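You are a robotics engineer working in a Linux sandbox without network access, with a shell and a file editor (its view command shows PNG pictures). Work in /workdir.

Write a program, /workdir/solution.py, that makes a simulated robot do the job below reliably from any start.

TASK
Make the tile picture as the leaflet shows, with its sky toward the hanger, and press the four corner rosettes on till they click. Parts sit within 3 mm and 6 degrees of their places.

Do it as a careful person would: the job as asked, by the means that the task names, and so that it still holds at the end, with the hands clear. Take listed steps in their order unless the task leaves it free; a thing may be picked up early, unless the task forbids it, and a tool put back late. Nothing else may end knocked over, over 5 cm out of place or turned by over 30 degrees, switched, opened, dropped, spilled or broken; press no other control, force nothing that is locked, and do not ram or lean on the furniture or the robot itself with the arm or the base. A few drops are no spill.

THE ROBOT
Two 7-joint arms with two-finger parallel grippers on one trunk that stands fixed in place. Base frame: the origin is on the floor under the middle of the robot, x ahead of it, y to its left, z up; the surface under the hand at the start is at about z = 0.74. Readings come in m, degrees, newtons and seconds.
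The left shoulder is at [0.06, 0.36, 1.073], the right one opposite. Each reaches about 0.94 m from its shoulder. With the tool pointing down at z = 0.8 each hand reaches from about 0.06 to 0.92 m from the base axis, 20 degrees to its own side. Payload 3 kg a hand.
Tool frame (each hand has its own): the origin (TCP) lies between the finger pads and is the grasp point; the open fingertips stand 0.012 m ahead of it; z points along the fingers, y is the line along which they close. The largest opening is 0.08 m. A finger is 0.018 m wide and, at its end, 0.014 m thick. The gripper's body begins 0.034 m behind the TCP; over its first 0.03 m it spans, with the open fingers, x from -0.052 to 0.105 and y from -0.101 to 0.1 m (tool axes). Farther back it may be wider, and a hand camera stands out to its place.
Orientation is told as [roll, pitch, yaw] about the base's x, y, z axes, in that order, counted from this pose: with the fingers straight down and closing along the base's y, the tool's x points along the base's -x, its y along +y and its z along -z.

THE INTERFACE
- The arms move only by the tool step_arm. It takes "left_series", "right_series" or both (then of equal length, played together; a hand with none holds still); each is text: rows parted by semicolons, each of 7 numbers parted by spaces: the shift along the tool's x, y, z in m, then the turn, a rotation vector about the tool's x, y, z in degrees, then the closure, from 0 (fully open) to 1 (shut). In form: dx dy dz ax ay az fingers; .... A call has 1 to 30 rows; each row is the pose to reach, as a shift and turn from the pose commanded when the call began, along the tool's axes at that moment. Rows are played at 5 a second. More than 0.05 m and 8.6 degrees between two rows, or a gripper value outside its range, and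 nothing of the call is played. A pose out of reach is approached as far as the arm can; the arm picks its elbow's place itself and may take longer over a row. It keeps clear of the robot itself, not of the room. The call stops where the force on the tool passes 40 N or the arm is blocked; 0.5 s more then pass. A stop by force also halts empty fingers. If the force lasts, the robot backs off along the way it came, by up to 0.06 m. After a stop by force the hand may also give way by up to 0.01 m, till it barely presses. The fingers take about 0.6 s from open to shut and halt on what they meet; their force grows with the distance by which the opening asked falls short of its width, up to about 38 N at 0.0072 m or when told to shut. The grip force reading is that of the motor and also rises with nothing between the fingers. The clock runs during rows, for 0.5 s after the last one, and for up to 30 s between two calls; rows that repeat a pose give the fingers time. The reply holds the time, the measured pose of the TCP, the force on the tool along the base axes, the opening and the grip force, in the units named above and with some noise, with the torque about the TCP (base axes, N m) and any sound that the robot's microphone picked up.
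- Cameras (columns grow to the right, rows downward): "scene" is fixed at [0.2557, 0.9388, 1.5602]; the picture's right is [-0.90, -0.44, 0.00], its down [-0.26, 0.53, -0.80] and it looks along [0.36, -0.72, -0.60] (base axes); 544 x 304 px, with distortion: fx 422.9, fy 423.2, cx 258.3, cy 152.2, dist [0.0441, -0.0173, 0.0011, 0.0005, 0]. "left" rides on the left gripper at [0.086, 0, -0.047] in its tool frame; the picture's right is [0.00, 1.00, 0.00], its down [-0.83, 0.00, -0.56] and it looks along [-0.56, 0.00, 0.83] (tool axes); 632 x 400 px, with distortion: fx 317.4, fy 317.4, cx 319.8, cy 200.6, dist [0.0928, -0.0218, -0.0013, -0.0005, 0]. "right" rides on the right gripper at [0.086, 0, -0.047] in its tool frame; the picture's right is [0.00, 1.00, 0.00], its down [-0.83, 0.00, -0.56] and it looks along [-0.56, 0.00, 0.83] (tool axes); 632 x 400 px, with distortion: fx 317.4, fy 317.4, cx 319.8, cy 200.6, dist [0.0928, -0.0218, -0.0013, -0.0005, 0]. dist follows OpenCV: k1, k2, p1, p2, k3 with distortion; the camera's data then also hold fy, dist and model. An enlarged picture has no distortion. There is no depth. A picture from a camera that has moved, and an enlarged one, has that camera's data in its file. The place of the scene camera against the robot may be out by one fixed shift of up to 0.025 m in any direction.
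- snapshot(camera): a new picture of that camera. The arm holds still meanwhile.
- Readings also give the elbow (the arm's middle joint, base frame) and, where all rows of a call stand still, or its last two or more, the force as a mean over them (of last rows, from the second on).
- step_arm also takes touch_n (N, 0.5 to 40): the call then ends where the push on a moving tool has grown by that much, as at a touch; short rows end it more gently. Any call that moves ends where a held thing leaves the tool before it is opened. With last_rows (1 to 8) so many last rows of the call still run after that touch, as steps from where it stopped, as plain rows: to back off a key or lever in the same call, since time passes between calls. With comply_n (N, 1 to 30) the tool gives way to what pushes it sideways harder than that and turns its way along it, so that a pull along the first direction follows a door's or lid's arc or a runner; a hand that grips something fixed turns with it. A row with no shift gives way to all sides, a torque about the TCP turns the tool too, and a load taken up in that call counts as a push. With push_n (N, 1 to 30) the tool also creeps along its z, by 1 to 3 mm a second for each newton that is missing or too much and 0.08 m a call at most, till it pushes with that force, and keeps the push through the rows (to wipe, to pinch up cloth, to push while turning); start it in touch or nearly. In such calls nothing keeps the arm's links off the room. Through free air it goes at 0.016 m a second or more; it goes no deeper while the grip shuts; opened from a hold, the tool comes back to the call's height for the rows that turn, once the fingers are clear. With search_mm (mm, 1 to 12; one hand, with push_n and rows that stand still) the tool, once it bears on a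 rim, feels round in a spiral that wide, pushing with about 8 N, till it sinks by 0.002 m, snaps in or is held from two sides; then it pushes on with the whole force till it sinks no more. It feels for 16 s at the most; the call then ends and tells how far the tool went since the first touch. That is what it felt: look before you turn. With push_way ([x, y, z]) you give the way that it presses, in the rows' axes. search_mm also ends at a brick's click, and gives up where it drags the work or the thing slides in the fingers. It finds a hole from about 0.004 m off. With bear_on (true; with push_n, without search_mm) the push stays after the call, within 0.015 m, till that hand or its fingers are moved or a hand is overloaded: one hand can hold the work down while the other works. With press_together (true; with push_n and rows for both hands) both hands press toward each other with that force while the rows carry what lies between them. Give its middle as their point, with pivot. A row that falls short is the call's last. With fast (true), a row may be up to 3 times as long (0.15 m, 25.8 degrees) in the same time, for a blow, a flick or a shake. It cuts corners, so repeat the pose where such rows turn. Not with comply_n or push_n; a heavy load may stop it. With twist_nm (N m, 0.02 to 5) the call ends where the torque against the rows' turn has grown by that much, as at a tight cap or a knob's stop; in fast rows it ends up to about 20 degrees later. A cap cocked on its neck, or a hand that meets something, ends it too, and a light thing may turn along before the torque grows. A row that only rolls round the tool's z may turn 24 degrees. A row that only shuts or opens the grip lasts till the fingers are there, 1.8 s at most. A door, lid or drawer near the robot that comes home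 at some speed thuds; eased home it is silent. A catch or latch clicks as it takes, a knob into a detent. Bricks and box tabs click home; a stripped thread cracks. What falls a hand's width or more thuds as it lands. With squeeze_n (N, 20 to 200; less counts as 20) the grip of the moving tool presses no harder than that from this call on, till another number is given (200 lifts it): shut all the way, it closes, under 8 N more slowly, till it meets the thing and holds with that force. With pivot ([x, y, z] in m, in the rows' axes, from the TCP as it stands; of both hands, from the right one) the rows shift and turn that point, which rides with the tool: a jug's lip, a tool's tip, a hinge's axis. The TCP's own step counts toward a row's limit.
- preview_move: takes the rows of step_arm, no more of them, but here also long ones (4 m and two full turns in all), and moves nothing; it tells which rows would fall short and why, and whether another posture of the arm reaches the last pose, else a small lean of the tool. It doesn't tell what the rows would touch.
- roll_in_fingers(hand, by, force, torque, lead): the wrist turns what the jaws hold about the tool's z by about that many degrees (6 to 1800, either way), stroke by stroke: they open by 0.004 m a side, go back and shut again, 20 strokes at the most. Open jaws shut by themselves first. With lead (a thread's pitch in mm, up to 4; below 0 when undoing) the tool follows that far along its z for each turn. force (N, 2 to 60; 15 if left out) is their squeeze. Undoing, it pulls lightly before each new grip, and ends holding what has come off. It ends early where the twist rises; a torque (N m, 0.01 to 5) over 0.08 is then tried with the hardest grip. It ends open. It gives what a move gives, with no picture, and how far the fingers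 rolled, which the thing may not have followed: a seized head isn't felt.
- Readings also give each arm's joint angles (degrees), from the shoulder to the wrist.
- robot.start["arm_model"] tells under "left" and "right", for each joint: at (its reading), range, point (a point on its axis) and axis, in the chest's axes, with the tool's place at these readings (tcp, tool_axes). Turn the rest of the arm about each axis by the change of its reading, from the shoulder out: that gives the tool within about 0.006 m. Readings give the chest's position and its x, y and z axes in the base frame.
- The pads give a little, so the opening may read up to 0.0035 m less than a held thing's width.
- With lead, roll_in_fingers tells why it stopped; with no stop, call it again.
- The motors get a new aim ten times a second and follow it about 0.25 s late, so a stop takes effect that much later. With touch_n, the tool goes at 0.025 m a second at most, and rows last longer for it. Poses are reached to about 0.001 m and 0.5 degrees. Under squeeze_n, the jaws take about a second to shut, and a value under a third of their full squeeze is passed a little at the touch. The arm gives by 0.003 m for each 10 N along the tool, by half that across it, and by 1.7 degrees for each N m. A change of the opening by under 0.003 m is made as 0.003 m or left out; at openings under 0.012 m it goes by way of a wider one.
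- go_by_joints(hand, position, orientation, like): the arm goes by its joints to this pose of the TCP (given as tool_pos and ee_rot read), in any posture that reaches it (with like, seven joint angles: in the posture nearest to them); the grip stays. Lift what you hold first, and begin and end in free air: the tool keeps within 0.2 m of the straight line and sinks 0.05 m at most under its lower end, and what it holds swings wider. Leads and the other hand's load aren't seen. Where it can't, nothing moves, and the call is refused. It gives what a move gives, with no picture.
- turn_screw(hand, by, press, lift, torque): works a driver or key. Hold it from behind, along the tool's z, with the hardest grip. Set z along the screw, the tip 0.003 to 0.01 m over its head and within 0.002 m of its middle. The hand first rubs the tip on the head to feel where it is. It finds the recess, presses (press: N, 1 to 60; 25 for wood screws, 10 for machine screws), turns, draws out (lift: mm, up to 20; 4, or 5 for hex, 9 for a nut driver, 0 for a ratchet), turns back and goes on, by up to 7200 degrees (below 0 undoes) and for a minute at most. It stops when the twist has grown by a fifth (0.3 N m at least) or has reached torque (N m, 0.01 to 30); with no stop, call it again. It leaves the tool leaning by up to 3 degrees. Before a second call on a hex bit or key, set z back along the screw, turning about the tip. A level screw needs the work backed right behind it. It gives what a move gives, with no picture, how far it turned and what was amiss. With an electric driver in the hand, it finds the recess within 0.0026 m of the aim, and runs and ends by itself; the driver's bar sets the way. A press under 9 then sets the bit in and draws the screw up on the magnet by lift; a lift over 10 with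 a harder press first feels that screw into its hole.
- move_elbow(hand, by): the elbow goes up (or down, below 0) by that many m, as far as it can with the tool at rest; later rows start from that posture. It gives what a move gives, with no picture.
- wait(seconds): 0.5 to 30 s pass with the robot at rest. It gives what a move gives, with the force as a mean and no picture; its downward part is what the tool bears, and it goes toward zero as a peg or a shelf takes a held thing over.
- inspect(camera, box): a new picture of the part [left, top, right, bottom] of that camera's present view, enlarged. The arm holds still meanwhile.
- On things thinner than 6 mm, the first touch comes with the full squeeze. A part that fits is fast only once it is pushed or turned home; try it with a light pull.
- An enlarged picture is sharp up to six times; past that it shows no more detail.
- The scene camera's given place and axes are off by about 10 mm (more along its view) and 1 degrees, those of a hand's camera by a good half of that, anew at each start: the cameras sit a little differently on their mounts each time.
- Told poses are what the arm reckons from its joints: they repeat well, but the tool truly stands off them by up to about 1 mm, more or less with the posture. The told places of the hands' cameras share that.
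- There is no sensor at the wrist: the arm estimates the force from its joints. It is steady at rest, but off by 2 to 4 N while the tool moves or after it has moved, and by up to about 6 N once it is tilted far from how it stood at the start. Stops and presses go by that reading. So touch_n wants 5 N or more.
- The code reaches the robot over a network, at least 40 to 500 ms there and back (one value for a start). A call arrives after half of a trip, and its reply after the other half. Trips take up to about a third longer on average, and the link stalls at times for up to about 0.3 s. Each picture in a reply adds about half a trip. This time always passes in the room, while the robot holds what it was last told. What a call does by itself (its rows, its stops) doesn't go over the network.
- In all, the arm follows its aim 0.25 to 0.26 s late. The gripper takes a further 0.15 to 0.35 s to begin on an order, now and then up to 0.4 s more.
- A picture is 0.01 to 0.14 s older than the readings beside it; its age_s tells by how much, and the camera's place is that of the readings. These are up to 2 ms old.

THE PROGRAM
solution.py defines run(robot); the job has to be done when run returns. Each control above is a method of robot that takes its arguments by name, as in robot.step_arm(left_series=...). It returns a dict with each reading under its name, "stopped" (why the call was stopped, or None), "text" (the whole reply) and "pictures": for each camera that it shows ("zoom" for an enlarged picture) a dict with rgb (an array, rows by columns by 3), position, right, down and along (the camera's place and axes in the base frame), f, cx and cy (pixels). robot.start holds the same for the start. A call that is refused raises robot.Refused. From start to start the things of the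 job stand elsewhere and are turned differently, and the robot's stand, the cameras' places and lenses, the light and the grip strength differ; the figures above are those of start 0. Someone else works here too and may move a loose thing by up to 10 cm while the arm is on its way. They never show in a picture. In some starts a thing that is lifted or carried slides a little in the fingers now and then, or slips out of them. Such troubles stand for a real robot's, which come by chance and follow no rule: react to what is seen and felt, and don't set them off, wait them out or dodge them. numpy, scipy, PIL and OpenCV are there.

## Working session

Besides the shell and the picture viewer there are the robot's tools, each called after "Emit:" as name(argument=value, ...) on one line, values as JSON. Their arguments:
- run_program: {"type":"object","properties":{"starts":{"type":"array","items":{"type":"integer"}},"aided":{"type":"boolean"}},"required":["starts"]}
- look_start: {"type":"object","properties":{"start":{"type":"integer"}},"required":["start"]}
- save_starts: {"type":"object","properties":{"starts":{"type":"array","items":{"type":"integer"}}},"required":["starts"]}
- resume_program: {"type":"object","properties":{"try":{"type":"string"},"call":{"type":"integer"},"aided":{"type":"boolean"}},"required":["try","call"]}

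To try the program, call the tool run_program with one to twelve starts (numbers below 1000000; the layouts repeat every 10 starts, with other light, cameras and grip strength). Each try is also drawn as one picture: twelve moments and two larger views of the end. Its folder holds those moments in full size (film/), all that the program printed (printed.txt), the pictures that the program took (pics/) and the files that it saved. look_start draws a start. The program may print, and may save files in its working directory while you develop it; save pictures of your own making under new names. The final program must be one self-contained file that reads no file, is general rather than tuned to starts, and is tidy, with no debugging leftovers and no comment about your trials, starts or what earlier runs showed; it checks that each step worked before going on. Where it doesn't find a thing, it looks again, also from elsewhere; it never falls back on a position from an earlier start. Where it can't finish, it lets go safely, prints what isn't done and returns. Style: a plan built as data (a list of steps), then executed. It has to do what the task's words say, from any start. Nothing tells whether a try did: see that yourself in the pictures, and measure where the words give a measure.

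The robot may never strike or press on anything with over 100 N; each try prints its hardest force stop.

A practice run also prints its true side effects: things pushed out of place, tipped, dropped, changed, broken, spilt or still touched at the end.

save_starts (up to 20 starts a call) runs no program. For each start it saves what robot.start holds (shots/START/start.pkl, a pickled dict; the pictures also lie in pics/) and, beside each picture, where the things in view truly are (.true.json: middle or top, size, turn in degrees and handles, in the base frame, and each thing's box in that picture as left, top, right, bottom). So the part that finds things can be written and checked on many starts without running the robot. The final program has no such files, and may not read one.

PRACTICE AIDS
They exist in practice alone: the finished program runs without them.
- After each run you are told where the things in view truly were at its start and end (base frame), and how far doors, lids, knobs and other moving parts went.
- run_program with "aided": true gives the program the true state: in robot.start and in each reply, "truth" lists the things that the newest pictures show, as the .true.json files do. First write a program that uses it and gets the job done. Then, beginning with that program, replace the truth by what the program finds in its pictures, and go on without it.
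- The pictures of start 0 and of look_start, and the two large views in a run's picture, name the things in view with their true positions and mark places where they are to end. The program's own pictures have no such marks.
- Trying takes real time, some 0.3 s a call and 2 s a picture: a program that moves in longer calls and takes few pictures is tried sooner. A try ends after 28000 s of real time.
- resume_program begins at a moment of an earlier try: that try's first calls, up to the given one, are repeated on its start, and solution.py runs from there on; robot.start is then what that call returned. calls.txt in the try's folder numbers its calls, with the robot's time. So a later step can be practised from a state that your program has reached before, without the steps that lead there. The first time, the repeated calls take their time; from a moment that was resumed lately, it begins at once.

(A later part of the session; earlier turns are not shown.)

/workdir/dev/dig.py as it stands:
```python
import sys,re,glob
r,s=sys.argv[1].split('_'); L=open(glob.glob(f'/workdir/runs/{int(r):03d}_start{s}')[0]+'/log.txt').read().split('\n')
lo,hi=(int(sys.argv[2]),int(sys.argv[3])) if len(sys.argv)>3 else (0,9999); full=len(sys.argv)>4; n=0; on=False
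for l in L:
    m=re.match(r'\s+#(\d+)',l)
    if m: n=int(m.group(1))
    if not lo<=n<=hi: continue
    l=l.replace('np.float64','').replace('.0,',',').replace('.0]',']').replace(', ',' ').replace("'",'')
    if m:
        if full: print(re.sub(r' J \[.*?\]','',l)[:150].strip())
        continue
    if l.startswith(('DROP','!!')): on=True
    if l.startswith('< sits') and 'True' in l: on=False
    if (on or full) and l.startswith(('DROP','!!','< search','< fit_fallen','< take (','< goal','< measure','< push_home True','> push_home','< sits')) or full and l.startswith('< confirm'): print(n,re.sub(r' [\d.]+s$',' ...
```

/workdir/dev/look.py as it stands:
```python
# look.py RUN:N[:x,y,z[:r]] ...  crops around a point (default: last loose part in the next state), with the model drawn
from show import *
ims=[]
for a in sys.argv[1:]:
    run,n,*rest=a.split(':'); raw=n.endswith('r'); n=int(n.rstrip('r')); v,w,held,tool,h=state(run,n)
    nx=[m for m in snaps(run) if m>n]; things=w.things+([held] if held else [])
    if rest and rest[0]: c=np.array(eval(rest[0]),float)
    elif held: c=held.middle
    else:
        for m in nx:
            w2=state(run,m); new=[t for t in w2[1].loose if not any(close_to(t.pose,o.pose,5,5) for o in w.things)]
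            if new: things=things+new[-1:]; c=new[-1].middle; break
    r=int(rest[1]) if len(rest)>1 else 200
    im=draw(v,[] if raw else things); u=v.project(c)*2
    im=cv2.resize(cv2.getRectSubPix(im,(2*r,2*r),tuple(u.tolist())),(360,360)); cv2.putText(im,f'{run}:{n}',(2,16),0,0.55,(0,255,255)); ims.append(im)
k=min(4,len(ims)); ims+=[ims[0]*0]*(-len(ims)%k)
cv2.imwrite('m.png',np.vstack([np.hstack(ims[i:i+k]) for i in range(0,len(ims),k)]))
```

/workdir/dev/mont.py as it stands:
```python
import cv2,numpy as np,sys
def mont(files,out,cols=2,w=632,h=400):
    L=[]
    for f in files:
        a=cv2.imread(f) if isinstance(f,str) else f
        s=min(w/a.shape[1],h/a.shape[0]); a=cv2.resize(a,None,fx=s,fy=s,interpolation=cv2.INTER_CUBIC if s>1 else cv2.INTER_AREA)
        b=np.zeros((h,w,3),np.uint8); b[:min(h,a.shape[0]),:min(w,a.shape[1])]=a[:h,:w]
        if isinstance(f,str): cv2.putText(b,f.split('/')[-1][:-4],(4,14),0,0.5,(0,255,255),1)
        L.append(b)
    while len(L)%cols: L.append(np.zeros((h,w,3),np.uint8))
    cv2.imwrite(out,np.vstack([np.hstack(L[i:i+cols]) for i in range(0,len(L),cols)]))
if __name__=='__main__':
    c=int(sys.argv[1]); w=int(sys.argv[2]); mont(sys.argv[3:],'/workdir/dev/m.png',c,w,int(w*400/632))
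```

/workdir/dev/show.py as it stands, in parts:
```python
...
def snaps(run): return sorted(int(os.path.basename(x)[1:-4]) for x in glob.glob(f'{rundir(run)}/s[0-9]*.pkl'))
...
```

```bash
cd /workdir/dev; cp -r src src_v5; python3 dig.py 20_35 | head -90
```

```text
49 !! TROUBLE set_down the sun tile left the fingers
69 < fit_fallen [(1.8 [932 334 745] 0) (1.49 [932 334 744] 0) (1.37 [931 332 744] 0)]
69 < search [([931.6 334.3 739.6 -0 0.1 -3.5] tilt 0)]
74 < take (sun tile left [-15.6 0 15.9 0 23.8 -180] 47.199999999999996 tool [915.6 335 755.4 0.1 24.1 176.7])
74 < goal ([710 52.3 739.3 -0 0 0] tilt 0 tool [694.4 52.3 755.1 0 23.8 -180])
76 < measure_hold (True [0.4 -0.49 -0.18 0.01 0 -0.2] 0.84)
88 < take (sun tile right [-13 0 16 0 -0 180] 47.199999999999996 tool [694.6 52.8 753.7 0 0.3 179.9])
91 < measure_hold (True [-1.41 -1.06 0.28 -0.05 -1.62 0.08] 0.88)
120 DROP cloud tile row 8 of 17 [667.3 7.1 790.8 180 -0.1 143.8]
121 !! TROUBLE seat the cloud tile left the fingers
139 < fit_fallen [(1.76 [714 88 744] 0)]
139 < search [([713.8 88.1 739.5 -0 0.2 123.1] tilt 0)]
195 !! TROUBLE seat the trunk tile left the fingers
212 < fit_fallen [(1.55 [678 -31 756] 26)]
212 < search [([677.4 -32.8 751.4 25.9 3.8 167.2] tilt 26)]
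264 DROP long rail row 11 of 20 [630 -104 799.8 -180 0.3 -156.8]
265 !! TROUBLE seat the long rail left the fingers
283 < fit_fallen [(1.32 [608 -64 770] 0) (1.12 [607 -63 766] 3)]
292 < fit_fallen [(1.39 [608 -65 770] 0) (1.25 [609 -66 770] 90) (1.25 [608 -65 769] 90) (1.16 [608 -65 770] 0)]
301 < fit_fallen []
311 < fit_fallen []
311 < search [([608.1 -65.2 761.4 0.3 -0.1 -134.4] tilt 0)]
319 DROP long rail row 10 of 14 [664.5 -166.2 799.1 179.8 0.9 171.3]
320 !! TROUBLE seat the long rail left the fingers
338 < fit_fallen []
347 < fit_fallen [(1.28 [646 -134 770] 0) (1.25 [648 -134 773] 90) (1.24 [649 -134 773] 90) (1.21 [647 -135 772] 13)]
357 < fit_fallen []
366 < fit_fallen []
366 < search [([646.1 -133.5 761.2 -0.2 0.1 -171.1] tilt 0)]
374 DROP long rail row 7 of 9 [663.7 -166.5 799.4 -179.9 0.7 171.1]
375 !! TROUBLE seat the long rail left the fingers
393 < fit_fallen [(1.43 [655 -216 748] 0) (1.4 [655 -216 750] 180) (1.32 [655 -217 747] 0) (1.32 [655 -216 751] 90)]
402 < fit_fallen [(1.26 [655 -217 750] 0) (1.18 [655 -218 749] 10)]
411 < fit_fallen [(1.37 [656 -216 750] 0) (1.34 [655 -217 747] 0) (1.3 [656 -216 749] 90) (1.3 [656 -217 750] 81)]
420 < fit_fallen [(1.45 [655 -216 749] 0) (1.36 [655 -216 751] 78) (1.34 [655 -217 752] 105) (1.3 [656 -215 751] 90)]
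420 < search [([655.4 -215.6 739.8 0.1 -0.1 -13.5] tilt 0)]
428 DROP long rail row 4 of 19 [627.8 -307.4 795.1 179.9 -0.2 -78.1]
429 !! TROUBLE seat the long rail left the fingers
447 < fit_fallen [(1.38 [619 -346 750] 0) (1.25 [619 -347 752] 78)]
457 < fit_fallen []
466 < fit_fallen [(1.21 [622 -316 749] 0)]
475 < fit_fallen [(1.48 [618 -346 750] 0) (1.38 [617 -345 749] 90) (1.37 [618 -345 750] 90) (1.35 [619 -345 753] 73)]
475 < search [([618.5 -345.5 740.7 0 -0.2 82.9] tilt 0)]
532 !! TROUBLE advance the bottom rail has to be taken anew
583 !! TROUBLE advance the bottom rail has to be taken anew
602 !! TROUBLE seat the long rail left the fingers
620 < fit_fallen [(1.17 [685 -52 775] 107)]
629 < fit_fallen []
639 < fit_fallen []
648 < fit_fallen []
648 < search []
669 !! TROUBLE advance there is no way to take the long rail
698 !! TROUBLE advance there is no way to take the long rail
728 !! TROUBLE advance there is no way to take the long rail
740 !! TROUBLE advance there is no way to take the long rail
752 !! TROUBLE advance there is no way to take the long rail
764 !! TROUBLE advance there is no way to take the long rail
776 !! TROUBLE advance there is no way to take the long rail
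788 !! TROUBLE advance there is no way to take the long rail
800 !! TROUBLE advance there is no way to take the long rail
818 < fit_fallen []
827 < fit_fallen [(1.21 [684 -54 773] 98) (1.17 [684 -53 770] 15) (1.17 [684 -54 773] 81)]
836 < fit_fallen []
846 < fit_fallen []
846 < search [([685.3 -44.8 774.4 98.2 -0 -9] tilt 98)]
857 !! TROUBLE take the fingers did not get hold of the long rail
874 < fit_fallen [(1.19 [684 -49 769] 13)]
884 < fit_fallen []
893 < fit_fallen []
902 < fit_fallen [(1.23 [675 -49 774] 101) (1.21 [662 -46 774] 71) (1.19 [662 -46 773] 101)]
902 < search [([676.5 -40.1 776.1 101.3 -1.3 -9.6] tilt 101)]
918 !! TROUBLE set_down the long rail is set down and has to be looked at
```

```bash
cd /workdir/dev; python3 dig.py 20_35 476 584 full | cut -c1-175 | head -130
```

```text
#476 1506.7 r 9  [661.6 -111.3 895.7] [0 12.1 -174.7] F [-1.7 0.7 -1.2] gap 80.0 [stops so far: 1 the hardest at 40 N]
#477 snapshot {camera: right}
477 < confirm board True [0.88 0.73] [673.1 -109.1 737.5 0.2 0.5 171.3]
477 < sits (sun tile True 0.97 [0.14 0.04 0] 0.1 0.0)
477 < sits (palm tile True 0.85 [0.57 0.33 0] 0.2 0.0)
477 < sits (cloud tile True 0.93 [1.41 0.12 0] 0.1 0.0)
477 < sits (boat tile True 0.9 [0.08 -0.08 0] 0 0.0)
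477 < sits (trunk tile True 0.91 [0.9 -0.49 0] 0.1 0.0)
477 < sits (hut tile True 0.96 [0.59 -0.21 0] 0 0.0)
#478 1512.5 r 17  [619.7 -345.8 817.4] [0 -0.4 83] F [0.4 0.7 -1.3] gap 41.0 [stops so far: 1 the hardest at 40 N]
#479 snapshot {camera: right}
479 < confirm long rail True [0.8 0.74] [619.2 -345.6 738.8 -0 -0 82.8]
#480 1514.5 r 4  [620.9 -345.5 774.1] [-0.1 0 83] F [0 0 -0.1] gap 41.0 [stops so far: 1 the hardest at 40 N]
#481 1516.5 r 7 {touch_n: 10} [621.1 -346.5 760.5] [-0.2 0 83] F [0 0.8 0.3] gap 41.0 [stops so far: 1 the hardest at 40 N]
#482 1518.1 r 3  [621 -346.6 760.5] [-0.2 0 83] F [-0.1 0.9 0.5] gap 22.2 [stops so far: 1 the hardest at 40 N]
482 < take (long rail right [-0.8 -1.6 21.7 0 -0 0] 22.2 tool [621 -346.6 760.5 -0.2 0 83])
#483 1522.3 r 18  [665.1 -165.6 798.9] [0.1 0.7 171] F [-1 0.1 -0.7] gap 22.2 [stops so far: 1 the hardest at 40 N]
#484 snapshot {camera: right}
484 < measure_hold (True [-0.05 -0.93 0.22 -0 0.01 -0.25] 0.54)
484 < confirm board True [0.87 0.49] [671.9 -108.7 738 0.5 0.5 171.4]
#485 1524.3 r 3  [663.8 -167.6 795.1] [0.4 0.3 171] F [0.4 0.9 -1.3] gap 22.2 [stops so far: 1 the hardest at 40 N]
#486 1526.5 r 8 {touch_n: 9} [664 -167.9 783.6] [0.4 0.3 171] F [-0.5 0.8 -0.3] gap 22.2 [stops so far: 1 the hardest at 40 N]
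#487 1527.7 r 3  [664.2 -166.4 783.2] [0.4 0.3 171] F [-0.7 0.7 -0.1] gap 22.2 [stops so far: 1 the hardest at 40 N]
#488 1530.1 r 9 {push_n: 8 comply_n: 2.2666666666666666 push_way: [-0.007664692359034848 -0.007845096632211637 0.9999398516660254]} [665.3 -166.4 7
#489 1532.5 r 3  [664.9 -166.3 773.7] [0.4 0.2 171.1] F [-0.2 1 -1.4] gap 28.5 [stops so far: 1 the hardest at 40 N]
#490 1533.8 r 4  [664.8 -166.3 798.8] [0.7 -0.2 171.1] F [1.2 0.4 -1] gap 28.5 [stops so far: 1 the hardest at 40 N]
#491 1535.9 r 7  [659.4 -106.4 894.5] [0.3 12.1 171.3] F [0.8 1.2 -2.4] gap 28.5 [stops so far: 1 the hardest at 40 N]
#492 snapshot {camera: right}
492 < confirm board True [0.84 0.7] [673.3 -109.1 737.6 0.3 0.4 171.3]
492 < sits (top rail True 0.6 [0.31 0.28 -0] -0.3 0.0)
#493 1541.6 r 20  [655.4 -189.3 835.1] [-0.1 2.9 32.2] F [-1.2 -0.8 -0.6] gap 41.3 [stops so far: 1 the hardest at 40 N]
#494 1543.8 r 8  [654 -218.5 814.8] [0 -0.3 -14.1] F [-0.5 -0.2 -0.8] gap 41.3 [stops so far: 1 the hardest at 40 N]
#495 snapshot {camera: right}
495 < confirm long rail True [0.7 0.79] [657.2 -217.6 737.6 0.1 -0 -13.4]
#496 1546.1 r 4  [657 -219.7 773] [-0.1 -0.2 -13.5] F [-0.1 -0.6 -0.9] gap 41.3 [stops so far: 1 the hardest at 40 N]
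#497 1548.1 r 7 {touch_n: 10} [657.6 -219.1 759.3] [-0.1 -0.2 -13.5] F [-0.5 1.3 -1.2] gap 41.3 [stops so far: 1 the hardest at 40 N]
#498 1549.7 r 3  [657.6 -219.1 759.4] [-0.1 -0.2 -13.5] F [-0.5 1.4 -0.9] gap 22.2 [stops so far: 1 the hardest at 40 N]
498 < take (long rail right [0.8 -1.6 21.8 0 -0 0] 22.2 tool [657.6 -219.1 759.4 -0.1 -0.2 -13.5])
#499 1553.3 r 15  [682.6 -52.4 799.3] [-0.2 -0.5 -8.8] F [0.7 0.9 -1.8] gap 22.2 [stops so far: 1 the hardest at 40 N]
#500 snapshot {camera: right}
500 < measure_hold (True [-0.73 -1.24 -1.15 0 0.03 -0.15] 0.57)
500 < confirm board True [0.86 0.54] [677 -110.7 738.7 -0.5 -0.6 171.4]
#501 1555.3 r 3  [686.2 -51.6 794.9] [0.8 0.8 -8.8] F [-1.5 0.1 -1.3] gap 22.2 [stops so far: 1 the hardest at 40 N]
#502 1557.5 r 8 {touch_n: 9} [685.8 -51.1 783.6] [0.8 0.8 -8.8] F [0.6 -0.2 -0.5] gap 22.2 [stops so far: 1 the hardest at 40 N]
#503 1558.7 r 3  [685.6 -52.6 783.4] [0.8 0.7 -8.8] F [0.6 1 -1.7] gap 22.2 [stops so far: 1 the hardest at 40 N]
#504 1561.1 r 9 {push_n: 8 comply_n: 2.2666666666666666 push_way: [-0.010238233778357878 -0.010612849454544916 0.9998912670863541]} [686.4 -53.2 78
#505 1562.2 r 3  [684.9 -54.1 794.9] [0.4 0.4 -8.5] F [0.2 0.9 -1.3] gap 22.2 [stops so far: 1 the hardest at 40 N]
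#506 1563.6 r 4  [686 -52.8 799.5] [0.9 0.7 -9] F [-0.3 0.3 -2] gap 22.2 [stops so far: 1 the hardest at 40 N]
#507 snapshot {camera: right}
507 < measure_hold (True [-0.7 -1.28 -0.45 0.01 0.01 -0.01] 0.6)
507 < confirm board True [0.87 0.54] [677 -111 738.6 -0.5 -0.6 171.5]
#508 1565.4 r 3  [686.8 -51.2 795.9] [0.5 1.1 -8.5] F [0.3 1.1 -0.7] gap 22.2 [stops so far: 1 the hardest at 40 N]
#509 1567.5 r 8 {touch_n: 9} [687.3 -51.7 784.2] [0.5 0.7 -8.5] F [0.7 0.8 -1.4] gap 22.2 [stops so far: 1 the hardest at 40 N]
#510 1568.7 r 3  [686.7 -53 784.2] [0.5 0.7 -8.5] F [-0.6 -0.3 -1.4] gap 22.2 [stops so far: 1 the hardest at 40 N]
#511 1571.1 r 9 {push_n: 8 comply_n: 2.2666666666666666 push_way: [-0.01061086691088267 -0.009162181670348971 0.9999017271364418]} [687.5 -53 780.5
#512 1572.3 r 3  [686.8 -53.3 795.7] [0.5 0.6 -8.5] F [0 0.5 -0.9] gap 22.2 [stops so far: 1 the hardest at 40 N]
#513 1573.7 r 4  [685.9 -53.7 800.3] [0.5 0.7 -8.5] F [-0.4 0.9 -1.8] gap 22.2 [stops so far: 1 the hardest at 40 N]
#514 snapshot {camera: right}
514 < measure_hold (True [-0.7 -1.3 -0.47 0.02 -0.02 0.01] 0.59)
514 < confirm board True [0.86 0.53] [677.1 -110.7 738.6 -0.5 -0.6 171.5]
#515 1575.8 r 3  [686.7 -50.5 795.6] [0.5 0.7 -8.5] F [0.3 0.5 -0.8] gap 22.2 [stops so far: 1 the hardest at 40 N]
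#516 1577.9 r 8 {touch_n: 9} [686.3 -50 784.3] [0.5 0.7 -8.5] F [0.7 -0.2 -1.5] gap 22.2 [stops so far: 1 the hardest at 40 N]
#517 1579.2 r 3  [686.1 -51.8 783.7] [0.5 0.7 -8.5] F [-0.1 0.8 -2.3] gap 22.2 [stops so far: 1 the hardest at 40 N]
#518 1581.6 r 9 {push_n: 8 comply_n: 2.2666666666666666 push_way: [-0.010946344858979714 -0.009160377357170638 0.9998981273214299]} [686.7 -51.2 78
#519 1582.8 r 3  [685.4 -51.9 796] [0.5 0.6 -8.5] F [-0.2 0.9 -3.4] gap 22.2 [stops so far: 1 the hardest at 40 N]
#520 1584.2 r 4  [686.4 -54 799.8] [0.5 0.7 -8.5] F [0 -0.4 -3.4] gap 22.2 [stops so far: 1 the hardest at 40 N]
#521 snapshot {camera: right}
521 < measure_hold (True [-0.69 -1.31 -0.36 0.04 -0.04 0.04] 0.59)
521 < confirm board True [0.86 0.54] [676.8 -110.9 738.4 -0.5 -0.6 171.4]
#522 1586.0 r 3  [685.6 -52.4 794.9] [0.5 0.7 -8.5] F [-0.2 -0.2 -1.8] gap 22.2 [stops so far: 1 the hardest at 40 N]
#523 1588.2 r 8 {touch_n: 9} [685.2 -52 782.5] [0.5 0.7 -8.5] F [0.9 0.7 -1] gap 22.2 [stops so far: 1 the hardest at 40 N]
#524 1589.4 r 3  [685.4 -53.5 783.4] [0.5 0.6 -8.5] F [-0.7 1.2 -2.2] gap 22.2 [stops so far: 1 the hardest at 40 N]
#525 1591.8 r 9 {push_n: 8 comply_n: 2.2666666666666666 push_way: [-0.0107137486166477 -0.009622660134898564 0.9998963046248885]} [685.5 -53.7 780.
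#526 1592.9 r 3  [685 -54 795.4] [0.1 1.2 -7.5] F [-1.2 1.2 -1.3] gap 22.2 [stops so far: 1 the hardest at 40 N]
526 < goal ([680 22.4 739.3 -0 -0 -0] tilt 0 tool [680.1 22.2 760.8 0 0 0])
#527 1596.0 r 9  [680.3 22.1 785.8] [0.2 0.1 0] F [-1.2 0.9 -1.3] gap 22.2 [stops so far: 1 the hardest at 40 N]
#528 snapshot {camera: right}
528 < measure_hold (True [-0.62 -1.32 -0.35 0.06 -0.08 0.05] 0.64)
#529 1597.4 r 3  [680.6 22.3 781] [0.2 0.1 0] F [-0.3 0.6 -0.7] gap 22.2 [stops so far: 1 the hardest at 40 N]
#530 1600.6 r 13 {touch_n: 8} [679.8 22.2 760.4] [0.2 0.1 0] F [0.2 0.6 -0.4] gap 22.2 [stops so far: 1 the hardest at 40 N]
#531 1602.0 r 3  [679.8 22.1 760.4] [0.2 0.2 0] F [0.1 0.6 -0.3] gap 32.0 [stops so far: 1 the hardest at 40 N]
#532 1603.3 r 4  [679.7 22.2 805.3] [0.2 0.1 0] F [0.6 0.5 -1.4] gap 32.0 [stops so far: 1 the hardest at 40 N]
532 !! TROUBLE advance the bottom rail has to be taken anew
#533 1606.5 r 12  [693 -150.2 1053.5] [0.1 17.7 -0.2] F [-0.9 0.8 -1] gap 79.6 [stops so far: 1 the hardest at 40 N]
#534 snapshot {camera: right}
#535 1609.4 r 11  [674.1 -420.7 1054.5] [0.2 17.7 -0.1] F [-0.9 0.9 -1.1] gap 79.6 [stops so far: 1 the hardest at 40 N]
#536 snapshot {camera: right}
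#537 1611.5 r 7  [619.3 -529.9 1030.2] [-0.3 0.1 0.3] F [0.3 1.4 -1.3] gap 79.6 [stops so far: 1 the hardest at 40 N]
#538 1614.8 l 14  [695 150.4 1053.4] [0.1 17.9 0] F [1.3 -0.1 2.3] gap 79.6 [stops so far: 1 the hardest at 40 N]
#539 snapshot {camera: left}
#540 1617.7 l 11  [675.5 420.7 1053] [0.1 17.9 0] F [0.7 -1.4 0.5] gap 79.6 [stops so far: 1 the hardest at 40 N]
#541 snapshot {camera: left}
541 < confirm board True [0.85 0.69] [674.1 -110.7 739.1 0 -0.4 171.3]
#542 1623.4 l 7  [620.1 529.6 1029.4] [-0.1 0 0.2] F [0.6 -3.9 2.7] gap 79.6 [stops so far: 1 the hardest at 40 N]
#543 1627.2 r 16  [686.4 -111.2 895.1] [0 11.8 0] F [-1.1 -0.4 -1.3] gap 79.6 [stops so far: 1 the hardest at 40 N]
#544 snapshot {camera: right}
544 < confirm board True [0.82 0.76] [675.9 -110.9 738.1 -0 -0.6 171.3]
544 < sits (sun tile True 0.96 [-0.09 0.03 -0] 0.1 0.0)
544 < sits (palm tile True 0.87 [-0.12 0.28 -0] 0 0.0)
544 < sits (cloud tile True 0.96 [1.19 0.09 -0] -0.1 0.0)
544 < sits (boat tile True 0.87 [-0.11 -0.07 -0] -0.1 0.0)
544 < sits (trunk tile True 0.89 [0.47 -0.47 -0] 0.2 0.0)
544 < sits (hut tile True 0.97 [0.49 -0.08 -0] -0 0.0)
544 < sits (top rail True 0.62 [1.11 0.17 -0] -0.1 0.0)
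#545 1631.4 r 8  [676.2 21.4 815.6] [0.1 0.2 -0.3] F [0.7 0.4 -1.3] gap 40.6 [stops so far: 1 the hardest at 40 N]
#546 snapshot {camera: right}
546 < confirm long rail True [0.7 0.79] [679 22.4 737.7 0.1 -0.1 -0.2]
#547 1633.6 r 4  [678.9 20.6 772.7] [0.1 0.3 -0.4] F [0.3 -0.2 -0.8] gap 40.6 [stops so far: 1 the hardest at 40 N]
#548 1635.6 r 7 {touch_n: 10} [679.4 20.7 759.2] [0.1 0.3 -0.4] F [-0.9 0.7 -0.6] gap 40.6 [stops so far: 1 the hardest at 40 N]
#549 1637.3 r 3  [679.7 20.5 759.7] [0 -0.2 -0.4] F [-0.7 0.2 0] gap 22.2 [stops so far: 1 the hardest at 40 N]
549 < take (long rail right [0.8 -1.6 22 0 -0 0] 22.2 tool [679.7 20.5 759.7 -0 -0.2 -0.4])
#550 1639.8 r 9  [685.7 -55.4 799.1] [-0.1 0.6 -8.5] F [-0.9 1.6 -1.1] gap 22.2 [stops so far: 1 the hardest at 40 N]
#551 snapshot {camera: right}
551 < measure_hold (True [-0.41 -1.16 -0.88 -0 0.03 0.06] 0.6)
551 < confirm board True [0.88 0.54] [676.8 -111 738.4 -0.3 -0.4 171.4]
#552 1641.7 r 3  [687.6 -51.2 793.9] [0.2 0.1 -8.4] F [-0.8 0.5 -1.2] gap 22.2 [stops so far: 1 the hardest at 40 N]
#553 1643.8 r 8 {touch_n: 9} [687.9 -51.3 783.3] [0.2 0.1 -8.4] F [-0.7 0.5 -1.9] gap 22.2 [stops so far: 1 the hardest at 40 N]
#554 1645.0 r 3  [687.5 -52.7 783] [0.2 0.1 -8.4] F [0 1.6 -1.8] gap 22.2 [stops so far: 1 the hardest at 40 N]
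#555 1647.4 r 9 {push_n: 8 comply_n: 2.2666666666666666 push_way: [-0.005426402303495711 -0.004791822833074285 0.9999737959526624]} [687.9 -52.4 78
#556 1648.6 r 3  [686.6 -53.1 792.9] [0.2 0.1 -8.4] F [-1 0.6 -1.3] gap 22.2 [stops so far: 1 the hardest at 40 N]
#557 1650.0 r 4  [686.9 -53.6 799.5] [0.3 0.8 -8.4] F [0 1.4 -2] gap 22.2 [stops so far: 1 the hardest at 40 N]
#558 snapshot {camera: right}
558 < measure_hold (True [-0.36 -1.22 -0.53 0.01 0.04 0.09] 0.6)
558 < confirm board True [0.88 0.54] [676.9 -111 738.3 -0.3 -0.4 171.4]
#559 1652.1 r 3  [685.4 -51.2 794.2] [0.3 0.8 -8.4] F [-1.2 0.5 -0.8] gap 22.2 [stops so far: 1 the hardest at 40 N]
#560 1654.3 r 8 {touch_n: 9} [685.5 -50.5 783.2] [0.5 0.6 -8.8] F [-0.4 0.5 -0.3] gap 22.2 [stops so far: 1 the hardest at 40 N]
#561 1655.5 r 3  [685.1 -52 783.3] [0.5 0.6 -8.8] F [0.6 0.8 -1.7] gap 22.2 [stops so far: 1 the hardest at 40 N]
#562 1657.8 r 9 {push_n: 8 comply_n: 2.2666666666666666 push_way: [-0.008069262559697333 -0.006923103046520062 0.9999434772255631]} [686 -51.8 780.
#563 1659.0 r 3  [684.6 -53.4 792] [1.2 0.2 -8.8] F [-0.9 -0.1 -2] gap 22.2 [stops so far: 1 the hardest at 40 N]
#564 1660.4 r 4  [686.1 -52.9 799.6] [0.4 0.3 -8.3] F [-0.8 1.5 -1.8] gap 22.2 [stops so far: 1 the hardest at 40 N]
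```

```bash
cd /workdir/dev; grep -n "take_stock" ../runs/020_start35/log.txt | head -1 | cut -c1-400 | sed 's/np.float64//g'; grep -h "measure_hold" ../runs/020_start35/log.txt | cut -c1-90 | head -24; python3 look.py 20_35:500 20_35:500r 20_35:484 20_35:484r; cat show.py | head -40
```

```text
32:< take_stock (True, 739.28, [('right', [3.75, 7.58, -6.59, 0.02, 0.41, -0.11]), ('left', [-2.38, -1.69, -10.11, -0.32, 0.26, 0.76])], 'missing', [], [('board', [700.3, -46.5, 739.1, 0.0, -0.1, 171.5]), ('cloud tile', [764.5, 207.2, 739.6, 0.0, -0.1, 96.3]), ('trunk tile', [651.3, 473.0, 739.3, 0.0, -0.0, 63.6]), ('sun tile', [932.7, 335.6, 739.3, -0.1, 0.0, -3.9]), ('boat tile', [793.6, 351.7, 
< measure_hold (True, [0.4, -0.49, -0.18, 0.01, 0.0, -0.2], 0.84) 0.1s
< measure_hold (True, [-1.41, -1.06, 0.28, -0.05, -1.62, 0.08], 0.88) 0.1s
< measure_hold (True, [1.3, -0.52, -0.37, 0.12, -0.05, -0.21], 0.83) 0.1s
< measure_hold (True, [0.48, -0.61, -0.22, -0.04, -0.03, 0.04], 0.89) 0.1s
< measure_hold (True, [1.03, -0.53, -0.05, 0.09, -0.01, 0.05], 0.89) 0.2s
< measure_hold (True, [-0.89, -0.97, 0.23, -0.11, 2.94, 0.08], 0.78) 0.3s
< measure_hold (True, [-2.28, -0.95, 0.91, -0.66, -0.03, 1.34], 0.77) 0.2s
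< measure_hold (True, [-1.7, -1.02, 0.03, -0.01, 0.03, -0.03], 0.85) 0.2s
< measure_hold (True, [-0.51, -0.37, 0.85, 0.03, 3.26, 0.09], 0.9) 0.1s
< measure_hold (True, [-0.05, -0.93, 0.22, -0.0, 0.01, -0.25], 0.54) 0.1s
< measure_hold (True, [-0.73, -1.24, -1.15, 0.0, 0.03, -0.15], 0.57) 0.2s
< measure_hold (True, [-0.7, -1.28, -0.45, 0.01, 0.01, -0.01], 0.6) 0.1s
< measure_hold (True, [-0.7, -1.3, -0.47, 0.02, -0.02, 0.01], 0.59) 0.1s
< measure_hold (True, [-0.69, -1.31, -0.36, 0.04, -0.04, 0.04], 0.59) 0.1s
< measure_hold (True, [-0.62, -1.32, -0.35, 0.06, -0.08, 0.05], 0.64) 0.1s
< measure_hold (True, [-0.41, -1.16, -0.88, -0.0, 0.03, 0.06], 0.6) 0.2s
< measure_hold (True, [-0.36, -1.22, -0.53, 0.01, 0.04, 0.09], 0.6) 0.2s
< measure_hold (True, [-0.37, -1.23, -0.51, 0.02, 0.04, 0.05], 0.61) 0.1s
< measure_hold (True, [-0.35, -1.27, -0.41, 0.03, 0.02, 0.06], 0.62) 0.1s
< measure_hold (True, [-0.36, -1.29, -0.36, 0.05, 0.0, 0.08], 0.62) 0.1s
< measure_hold (True, [-4.35, -0.48, -4.8, -0.01, -1.16, -0.62], 0.62) 0.1s
< measure_hold (True, [-5.18, -0.75, -4.92, 0.05, -1.15, -0.51], 0.7) 0.1s
< measure_hold (True, [-1.65, -1.08, 0.35, 0.0, 0.01, -0.14], 0.76) 0.1s
< measure_hold (True, [-4.61, -0.55, -4.06, -0.04, -1.12, -0.69], 0.7) 0.1s
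from lib import *
from mont import mont
BYNAME={s.name:s for s in SH.values()}
def rundir(run):
    r,_,st=str(run).partition('_'); return glob.glob(f'/workdir/runs/{int(r):03d}_start{st or "*"}')[0]
def snaps(run): return sorted(int(os.path.basename(x)[1:-4]) for x in glob.glob(f'{rundir(run)}/s[0-9]*.pkl'))
def state(run,n):
    d=rundir(run)
    k=sorted(int(os.path.basename(x)[1:-4]) for x in glob.glob(f'{d}/s[0-9]*.pkl')).index(n)
    f=sorted([x for x in glob.glob(f'{d}/pics/*.png') if int(os.path.basename(x).split('_')[0])>0],key=lambda x:int(os.path.basename(x).split('_')[0]))[k]; side='left' if 'left' in f.split('/')[-1] else 'right'
    p=loadpic(f); s=pickle.load(open(f'{d}/s{n:03d}.pkl','rb')); h=s['hands'][side]
    told=camera_pose(p); tool=told@inv(h['mount'])
    riders=[Thing(finger_shape(h['gap']),tool)]
    held=None
    if h['held']: held=Thing(BYNAME[h['held']],tool@h['hold']); riders.append(held)
    v=View(p,told@h['err'],riders)
    w=World(); w.table=s['table']
    if s['board'] is not None: w.board=Thing(BOARD,s['board'])
    w.seated={k:Thing(BYNAME[a],b) for k,(a,b) in s['seated'].items()}
    w.loose=[Thing(BYNAME[a],b) for a,b in s['loose']]
    if held:
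        t=min([t for t in w.loose if t.shape is held.shape],key=lambda t:norm(t.pose[:3,3]-held.pose[:3,3]),default=None)
        if t: w.loose.remove(t)
    return v,w,held,tool,h
def P(T): return np.r_[T[:3,3],Rotation.from_matrix(T[:3,:3]).as_euler('xyz',degrees=True)].round(1).tolist()
if __name__=='__main__':
    run=sys.argv[1]; ims=[]
    for n in sys.argv[2:]:
        raw=n.endswith('r'); n=int(n.rstrip('r'))
        v,w,held,tool,h=state(run,n)
        im=draw(v,[] if raw else w.things+([held] if held else [])); cv2.putText(im,str(n),(4,24),0,0.9,(0,255,255),2); ims.append(im)
    mont(ims,'/workdir/dev/m.png',2 if len(ims)>1 else 1,*( (948,600) if len(ims)>1 else (1264,800)))
```

View /workdir/dev/m.png

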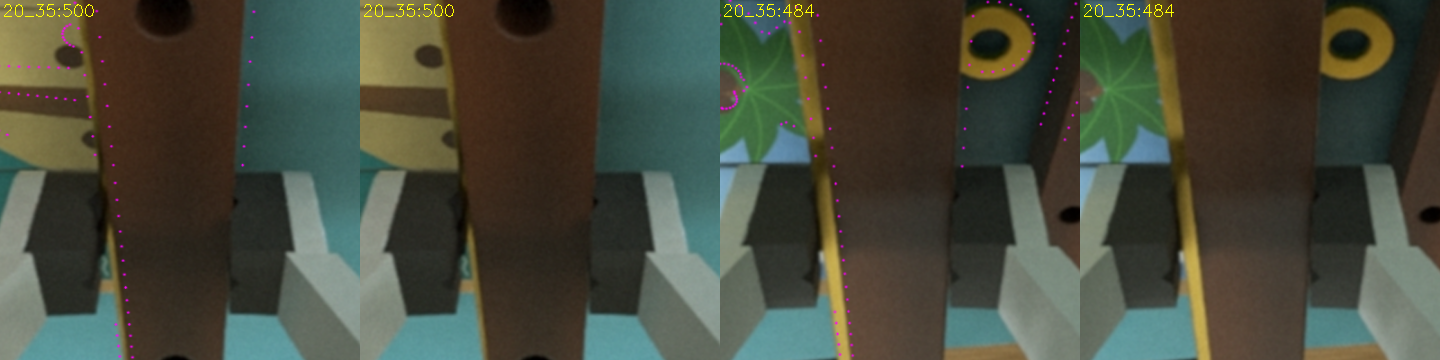

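```bash
cd /workdir/dev; python3 show.py 20_35 484r 500r 495r 479r; python3 -c "
import cv2; im=cv2.imread('m.png'); cv2.imwrite('m.png',cv2.resize(im,None,fx=0.7,fy=0.7,interpolation=cv2.INTER_AREA))"
```

```text
(no output)
```

View /workdir/dev/m.png

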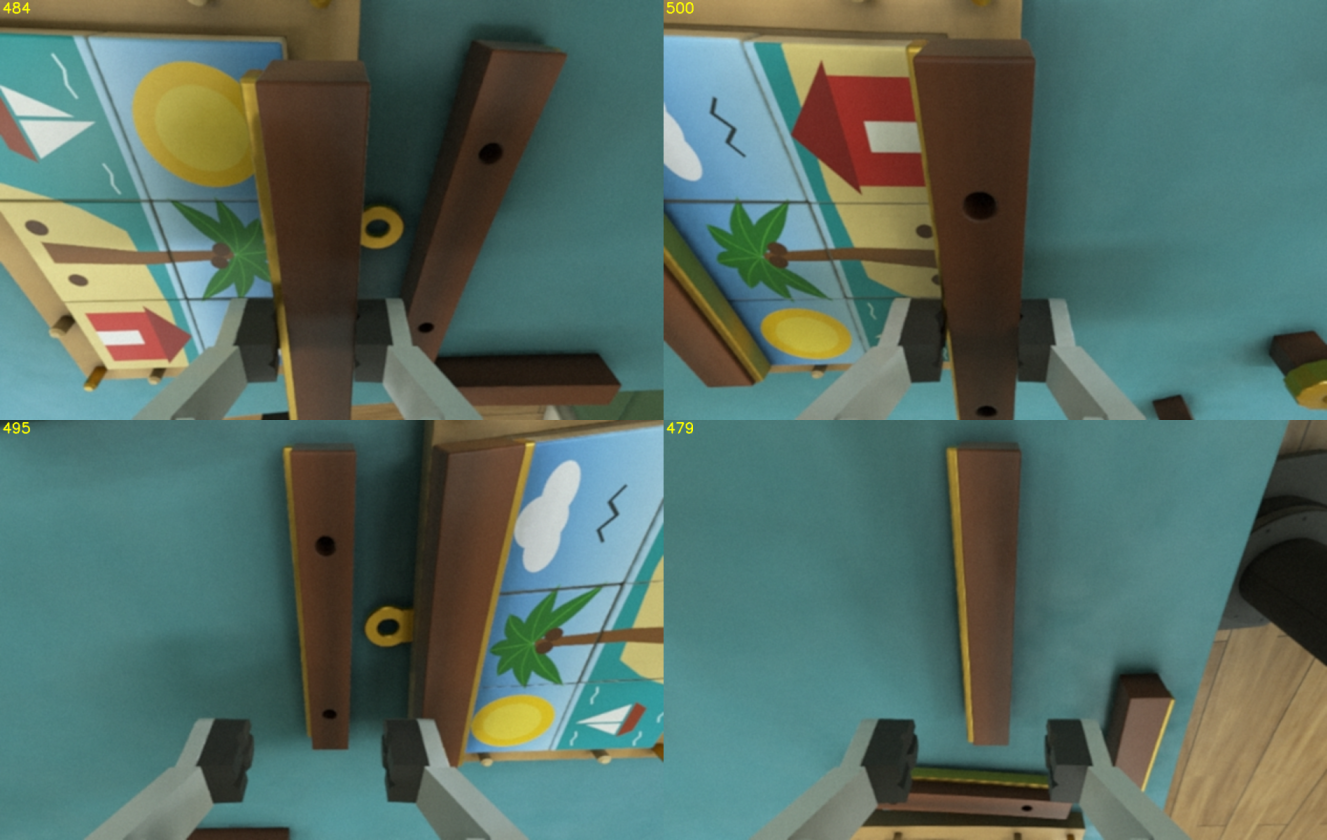

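```bash
cd /workdir/dev; python3 dig.py 20_34 270 680 | head -70; python3 -c "
from show import *
print([n for n in snaps('20_34') if 270<n<340])"
```

```text
285 !! TROUBLE seat the long rail left the fingers
303 < fit_fallen [(1.46 [624 -181 751] 109) (1.33 [625 -181 750] 77) (1.21 [624 -181 751] 15) (1.16 [625 -181 747] 3)]
312 < fit_fallen [(1.62 [624 -182 752] 72) (1.37 [627 -181 750] 90) (1.37 [627 -181 753] 90) (1.36 [624 -181 751] 16)]
321 < fit_fallen []
331 < fit_fallen []
331 < search [([632.8 -180.6 749.1 72.5 0.4 -83.8] tilt 72)]
338 !! TROUBLE take the fingers did not get hold of the long rail
356 < fit_fallen [(1.36 [625 -181 751] 74) (1.19 [624 -181 751] 19) (1.11 [624 -181 751] 111)]
365 < fit_fallen [(1.55 [625 -181 751] 102) (1.38 [627 -181 751] 90) (1.36 [627 -182 752] 90) (1.36 [624 -181 751] 19)]
375 < fit_fallen []
384 < fit_fallen []
384 < search [([615.8 -182.4 752.7 102.4 -0.5 96.2] tilt 102)]
391 !! TROUBLE take the fingers did not get hold of the long rail
409 < fit_fallen [(1.37 [624 -181 750] 72) (1.18 [624 -181 751] 16)]
418 < fit_fallen [(1.52 [624 -181 751] 73) (1.47 [624 -181 751] 105) (1.36 [627 -181 751] 90) (1.32 [624 -182 752] 19)]
428 < fit_fallen []
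437 < fit_fallen []
437 < search [([632.9 -180.5 748.3 72.8 0.4 -83.7] tilt 73)]
444 !! TROUBLE take the fingers did not get hold of the long rail
462 < fit_fallen [(1.28 [624 -181 751] 105) (1.2 [624 -181 751] 15) (1.18 [627 -181 748] 9)]
471 < fit_fallen [(1.42 [625 -181 751] 103) (1.37 [627 -182 753] 90) (1.35 [624 -181 751] 17) (1.29 [623 -182 754] 27)]
481 < fit_fallen []
490 < fit_fallen []
490 < search [([615.8 -182.3 752.6 103 -0.5 96.2] tilt 103)]
497 !! TROUBLE take the fingers did not get hold of the long rail
515 < fit_fallen [(1.29 [624 -181 751] 73) (1.25 [624 -181 752] 109) (1.19 [624 -182 752] 16) (1.18 [627 -181 748] 9)]
524 < fit_fallen [(1.32 [624 -182 750] 14) (1.3 [627 -198 750] 75) (1.23 [627 -198 750] 103) (1.21 [625 -181 747] 3)]
534 < fit_fallen []
543 < fit_fallen []
543 < search [([621.9 -181.8 741.5 13.9 -0.7 96.2] tilt 14)]
545 !! TROUBLE advance there is no way to take the long rail
564 < fit_fallen [(1.29 [624 -182 751] 72) (1.2 [624 -181 752] 23) (1.17 [624 -182 751] 104) (1.17 [625 -181 748] 3)]
573 < fit_fallen [(1.37 [627 -182 752] 90) (1.36 [624 -182 751] 17) (1.34 [625 -182 751] 102) (1.26 [623 -182 752] 0)]
583 < fit_fallen []
592 < fit_fallen []
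592 < search [([635.8 -180.6 752.3 89.9 0.1 -83.7] tilt 90)]
600 DROP long rail row 12 of 20 [605.2 -250.9 901.4 -179.9 36.2 132.5]
601 !! TROUBLE set_down the long rail left the fingers
619 < fit_fallen []
628 < fit_fallen []
638 < fit_fallen []
648 < fit_fallen []
648 < search []
658 DROP long rail row 12 of 14 [783.6 -169.2 800.4 179.8 0.1 -86.6]
659 !! TROUBLE seat the long rail left the fingers
677 < fit_fallen [(1.5 [785 -168 760] 0) (1.39 [784 -160 760] 0) (1.37 [784 -154 760] 0) (1.24 [784 -170 764] 90)]
677 < search [([784.6 -168.5 751.2 0.2 0 -86.7] tilt 0)]
[278, 280, 287, 289, 292, 294, 297, 299, 301, 303, 306, 308, 310, 312, 315, 317, 319, 321, 325, 327, 329, 331, 333]
```

```bash
cd /workdir/dev; python3 look.py 20_34:306r:625,-181,751:230 20_34:308r:625,-181,751:230 20_34:310r:625,-181,751:230 20_34:312r:625,-181,751:230 20_34:297r:625,-181,751:230 20_34:299r:625,-181,751:230 20_34:301r:625,-181,751:230 20_34:303r:625,-181,751:230; python3 dig.py 20_34 331 340 full | cut -c1-130; python3 dig.py 20_34 386 391 full | cut -c1-130;  python3 dig.py 20_34 593 601 full | cut -c1-130
```

```text
#331 snapshot {camera: right}
331 < fit_fallen []
331 < search [([632.8 -180.6 749.1 72.5 0.4 -83.8] tilt 72)]
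#332 912.4 r 9  [708.6 -172.4 896.1] [0 12.1 -177.1] F [-0.3 0.6 1.8] gap 80.0
#333 snapshot {camera: right}
333 < confirm board True [0.87 0.68] [721.3 -173.4 738.6 0 -0.2 92.9]
333 < sits (sun tile True 0.97 [-0.02 0.14 -0] 0.3 0.0)
333 < sits (palm tile True 0.88 [0.18 0.13 -0] 0.4 0.0)
333 < sits (cloud tile True 0.87 [1.05 0.55 0] 0.4 0.0)
333 < sits (boat tile True 0.91 [0.06 0.08 -0] -0.1 0.0)
333 < sits (trunk tile True 0.89 [0.14 -0.28 -0] 0 0.0)
333 < sits (hut tile True 0.9 [0.09 -0.23 0] -0.2 0.0)
333 < sits (top rail True 0.64 [0.07 -0.64 0] -0.3 0.0)
333 > push_home (bottom rail [[-2.6 147.6 -2.2] 3.3 72.5])
#334 920.2 r 14  [636.8 -114.8 815.6] [22.9 39.6 111.6] F [1.2 0.7 0.1] gap 23.7
#335 921.6 r 4  [630.2 -115.3 791.6] [21 40.4 110.3] F [0 -3.8 30.6] gap 22.4
#336 923.0 r 13 {touch_n: 10} [630.9 -115.4 791.8] [19.6 40.9 109.3] F [0.1 1.1 4.5] gap 23.4 [stops so far: 1 the hardest at 44 N
#337 925.1 r 3  [630.9 -115.4 791.9] [19.7 40.8 109.4] F [0.6 1.3 2.3] gap 23.5 [stops so far: 1 the hardest at 44 N]
#338 926.3 r 3  [636.7 -114.8 814.7] [23.6 39.2 112] F [-0.1 0.8 -1.3] gap 23.7 [stops so far: 1 the hardest at 44 N]
338 !! TROUBLE take the fingers did not get hold of the long rail
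#339 930.7 r 19  [697.6 -152.4 1052.5] [0.2 18.4 0.2] F [0.4 1 1.3] gap 79.8 [stops so far: 1 the hardest at 44 N]
#340 snapshot {camera: right}
#386 snapshot {camera: right}
386 < confirm board True [0.87 0.73] [720.8 -173.4 738.6 0.1 -0.2 92.9]
386 < sits (sun tile True 0.95 [-0.23 0.23 0] 0.1 0.0)
386 < sits (palm tile True 0.8 [-0.17 0.38 0] 0.4 0.0)
386 < sits (cloud tile True 0.83 [0.82 0.57 -0] -0.1 0.0)
386 < sits (boat tile True 0.92 [0.09 -0.07 0] -0.2 0.0)
386 < sits (trunk tile True 0.93 [-0.01 -0.27 -0] 0.2 0.0)
386 < sits (hut tile True 0.93 [0.22 -0.55 0] -0.5 0.0)
386 < sits (top rail True 0.77 [0.48 -0.62 0] 0.3 0.0)
386 > push_home (bottom rail [[-3.6 164.2 1.2] -176.8 102.4])
#387 1144.4 r 19  [631.5 -114.6 814.6] [16.7 40.9 107.3] F [0.2 -0.2 0.7] gap 24.0 [stops so far: 1 the hardest at 44 N]
#388 1145.8 r 4  [626.7 -115.5 789.9] [14.4 41.4 105.7] F [-2.4 -4.1 30.7] gap 22.7 [stops so far: 1 the hardest at 44 N]
#389 1147.2 r 13 {touch_n: 10} [627.9 -114.7 790.1] [13.5 41.7 105.1] F [-0.7 -0.6 3.7] gap 23.8 [stops so far: 2 the hardest at 4
#390 1148.4 r 3  [628 -114.8 790.2] [13.8 41.6 105.3] F [-0.6 -0.7 4.4] gap 23.8 [stops so far: 2 the hardest at 44 N]
#391 1149.6 r 3  [631.1 -115.8 813.6] [17.5 40.5 107.9] F [0.3 0.4 0.4] gap 24.0 [stops so far: 2 the hardest at 44 N]
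391 !! TROUBLE take the fingers did not get hold of the long rail
#593 1991.0 r 9  [708.2 -174.3 896.5] [0 12.1 -168.7] F [-0.4 0.1 1.6] gap 80.0 [stops so far: 3 the hardest at 44 N]
#594 snapshot {camera: right}
594 < confirm board True [0.85 0.7] [721.7 -172.9 738.7 0 -0.1 92.9]
594 < sits (sun tile True 0.96 [-0.1 0.14 0] 0.2 0.0)
594 < sits (palm tile True 0.89 [0.03 0.03 0] 0.3 0.0)
594 < sits (cloud tile True 0.76 [1.08 0.68 0] -0.3 0.0)
594 < sits (boat tile True 0.86 [0.18 -0.2 0] -0.5 0.0)
594 < sits (trunk tile True 0.93 [0.03 -0.27 0] 0.1 0.0)
594 < sits (hut tile True 0.92 [-0.11 -0.42 0] -0.2 0.0)
594 < sits (top rail True 0.65 [0.13 -0.72 0] -0.4 0.0)
594 > push_home (bottom rail [[-3.2 145.1 0.9] 3.4 90])
#595 1999.3 r 17  [619.5 -116.5 813] [-0.1 41.9 96.3] F [1.4 -0.3 -0.2] gap 24.6 [stops so far: 3 the hardest at 44 N]
#596 2000.7 r 4  [619.7 -116.9 776.1] [0 41.9 96.3] F [0.1 -0.5 0.7] gap 24.6 [stops so far: 3 the hardest at 44 N]
#597 2003.1 r 9 {touch_n: 10} [618.5 -115.4 759.3] [-0.6 41.8 96.2] F [-2.9 1.5 5.9] gap 24.2 [stops so far: 3 the hardest at 44 N
#598 2004.5 r 3  [619.1 -116.1 758.6] [0 42.1 96.3] F [-1.8 -0.1 4] gap 17.4 [stops so far: 3 the hardest at 44 N]
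598 < take (long rail right [-65.9 6.3 9.1 90 0 -137.9] 17.4 tool [619.1 -116.1 758.6 0 42.1 96.3])
598 < goal ([596.6 -279.5 812 -21.1 90 0] tilt 90 tool [602.7 -270.4 877.9 -0 -47.9 -68.9])
#599 2008.2 r 15  [614.8 -165.3 894.7] [0.1 13.7 44.5] F [0.9 0.3 0.5] gap 17.4 [stops so far: 3 the hardest at 44 N]
#600 2011.9 r 15  [605.2 -250.9 901.4] [-0.1 -36.2 -47.5] F [1.1 -0.2 0.7] gap 31.4 [stops so far: 3 the hardest at 44 N]
600 DROP long rail row 12 of 20 [605.2 -250.9 901.4 -179.9 36.2 132.5]
#601 2013.3 r 3  [605.3 -251.1 901.3] [-0.1 -36.2 -47.4] F [1.1 -0.5 0.8] gap 22.4 [stops so far: 3 the hardest at 44 N]
601 !! TROUBLE set_down the long rail left the fingers
```

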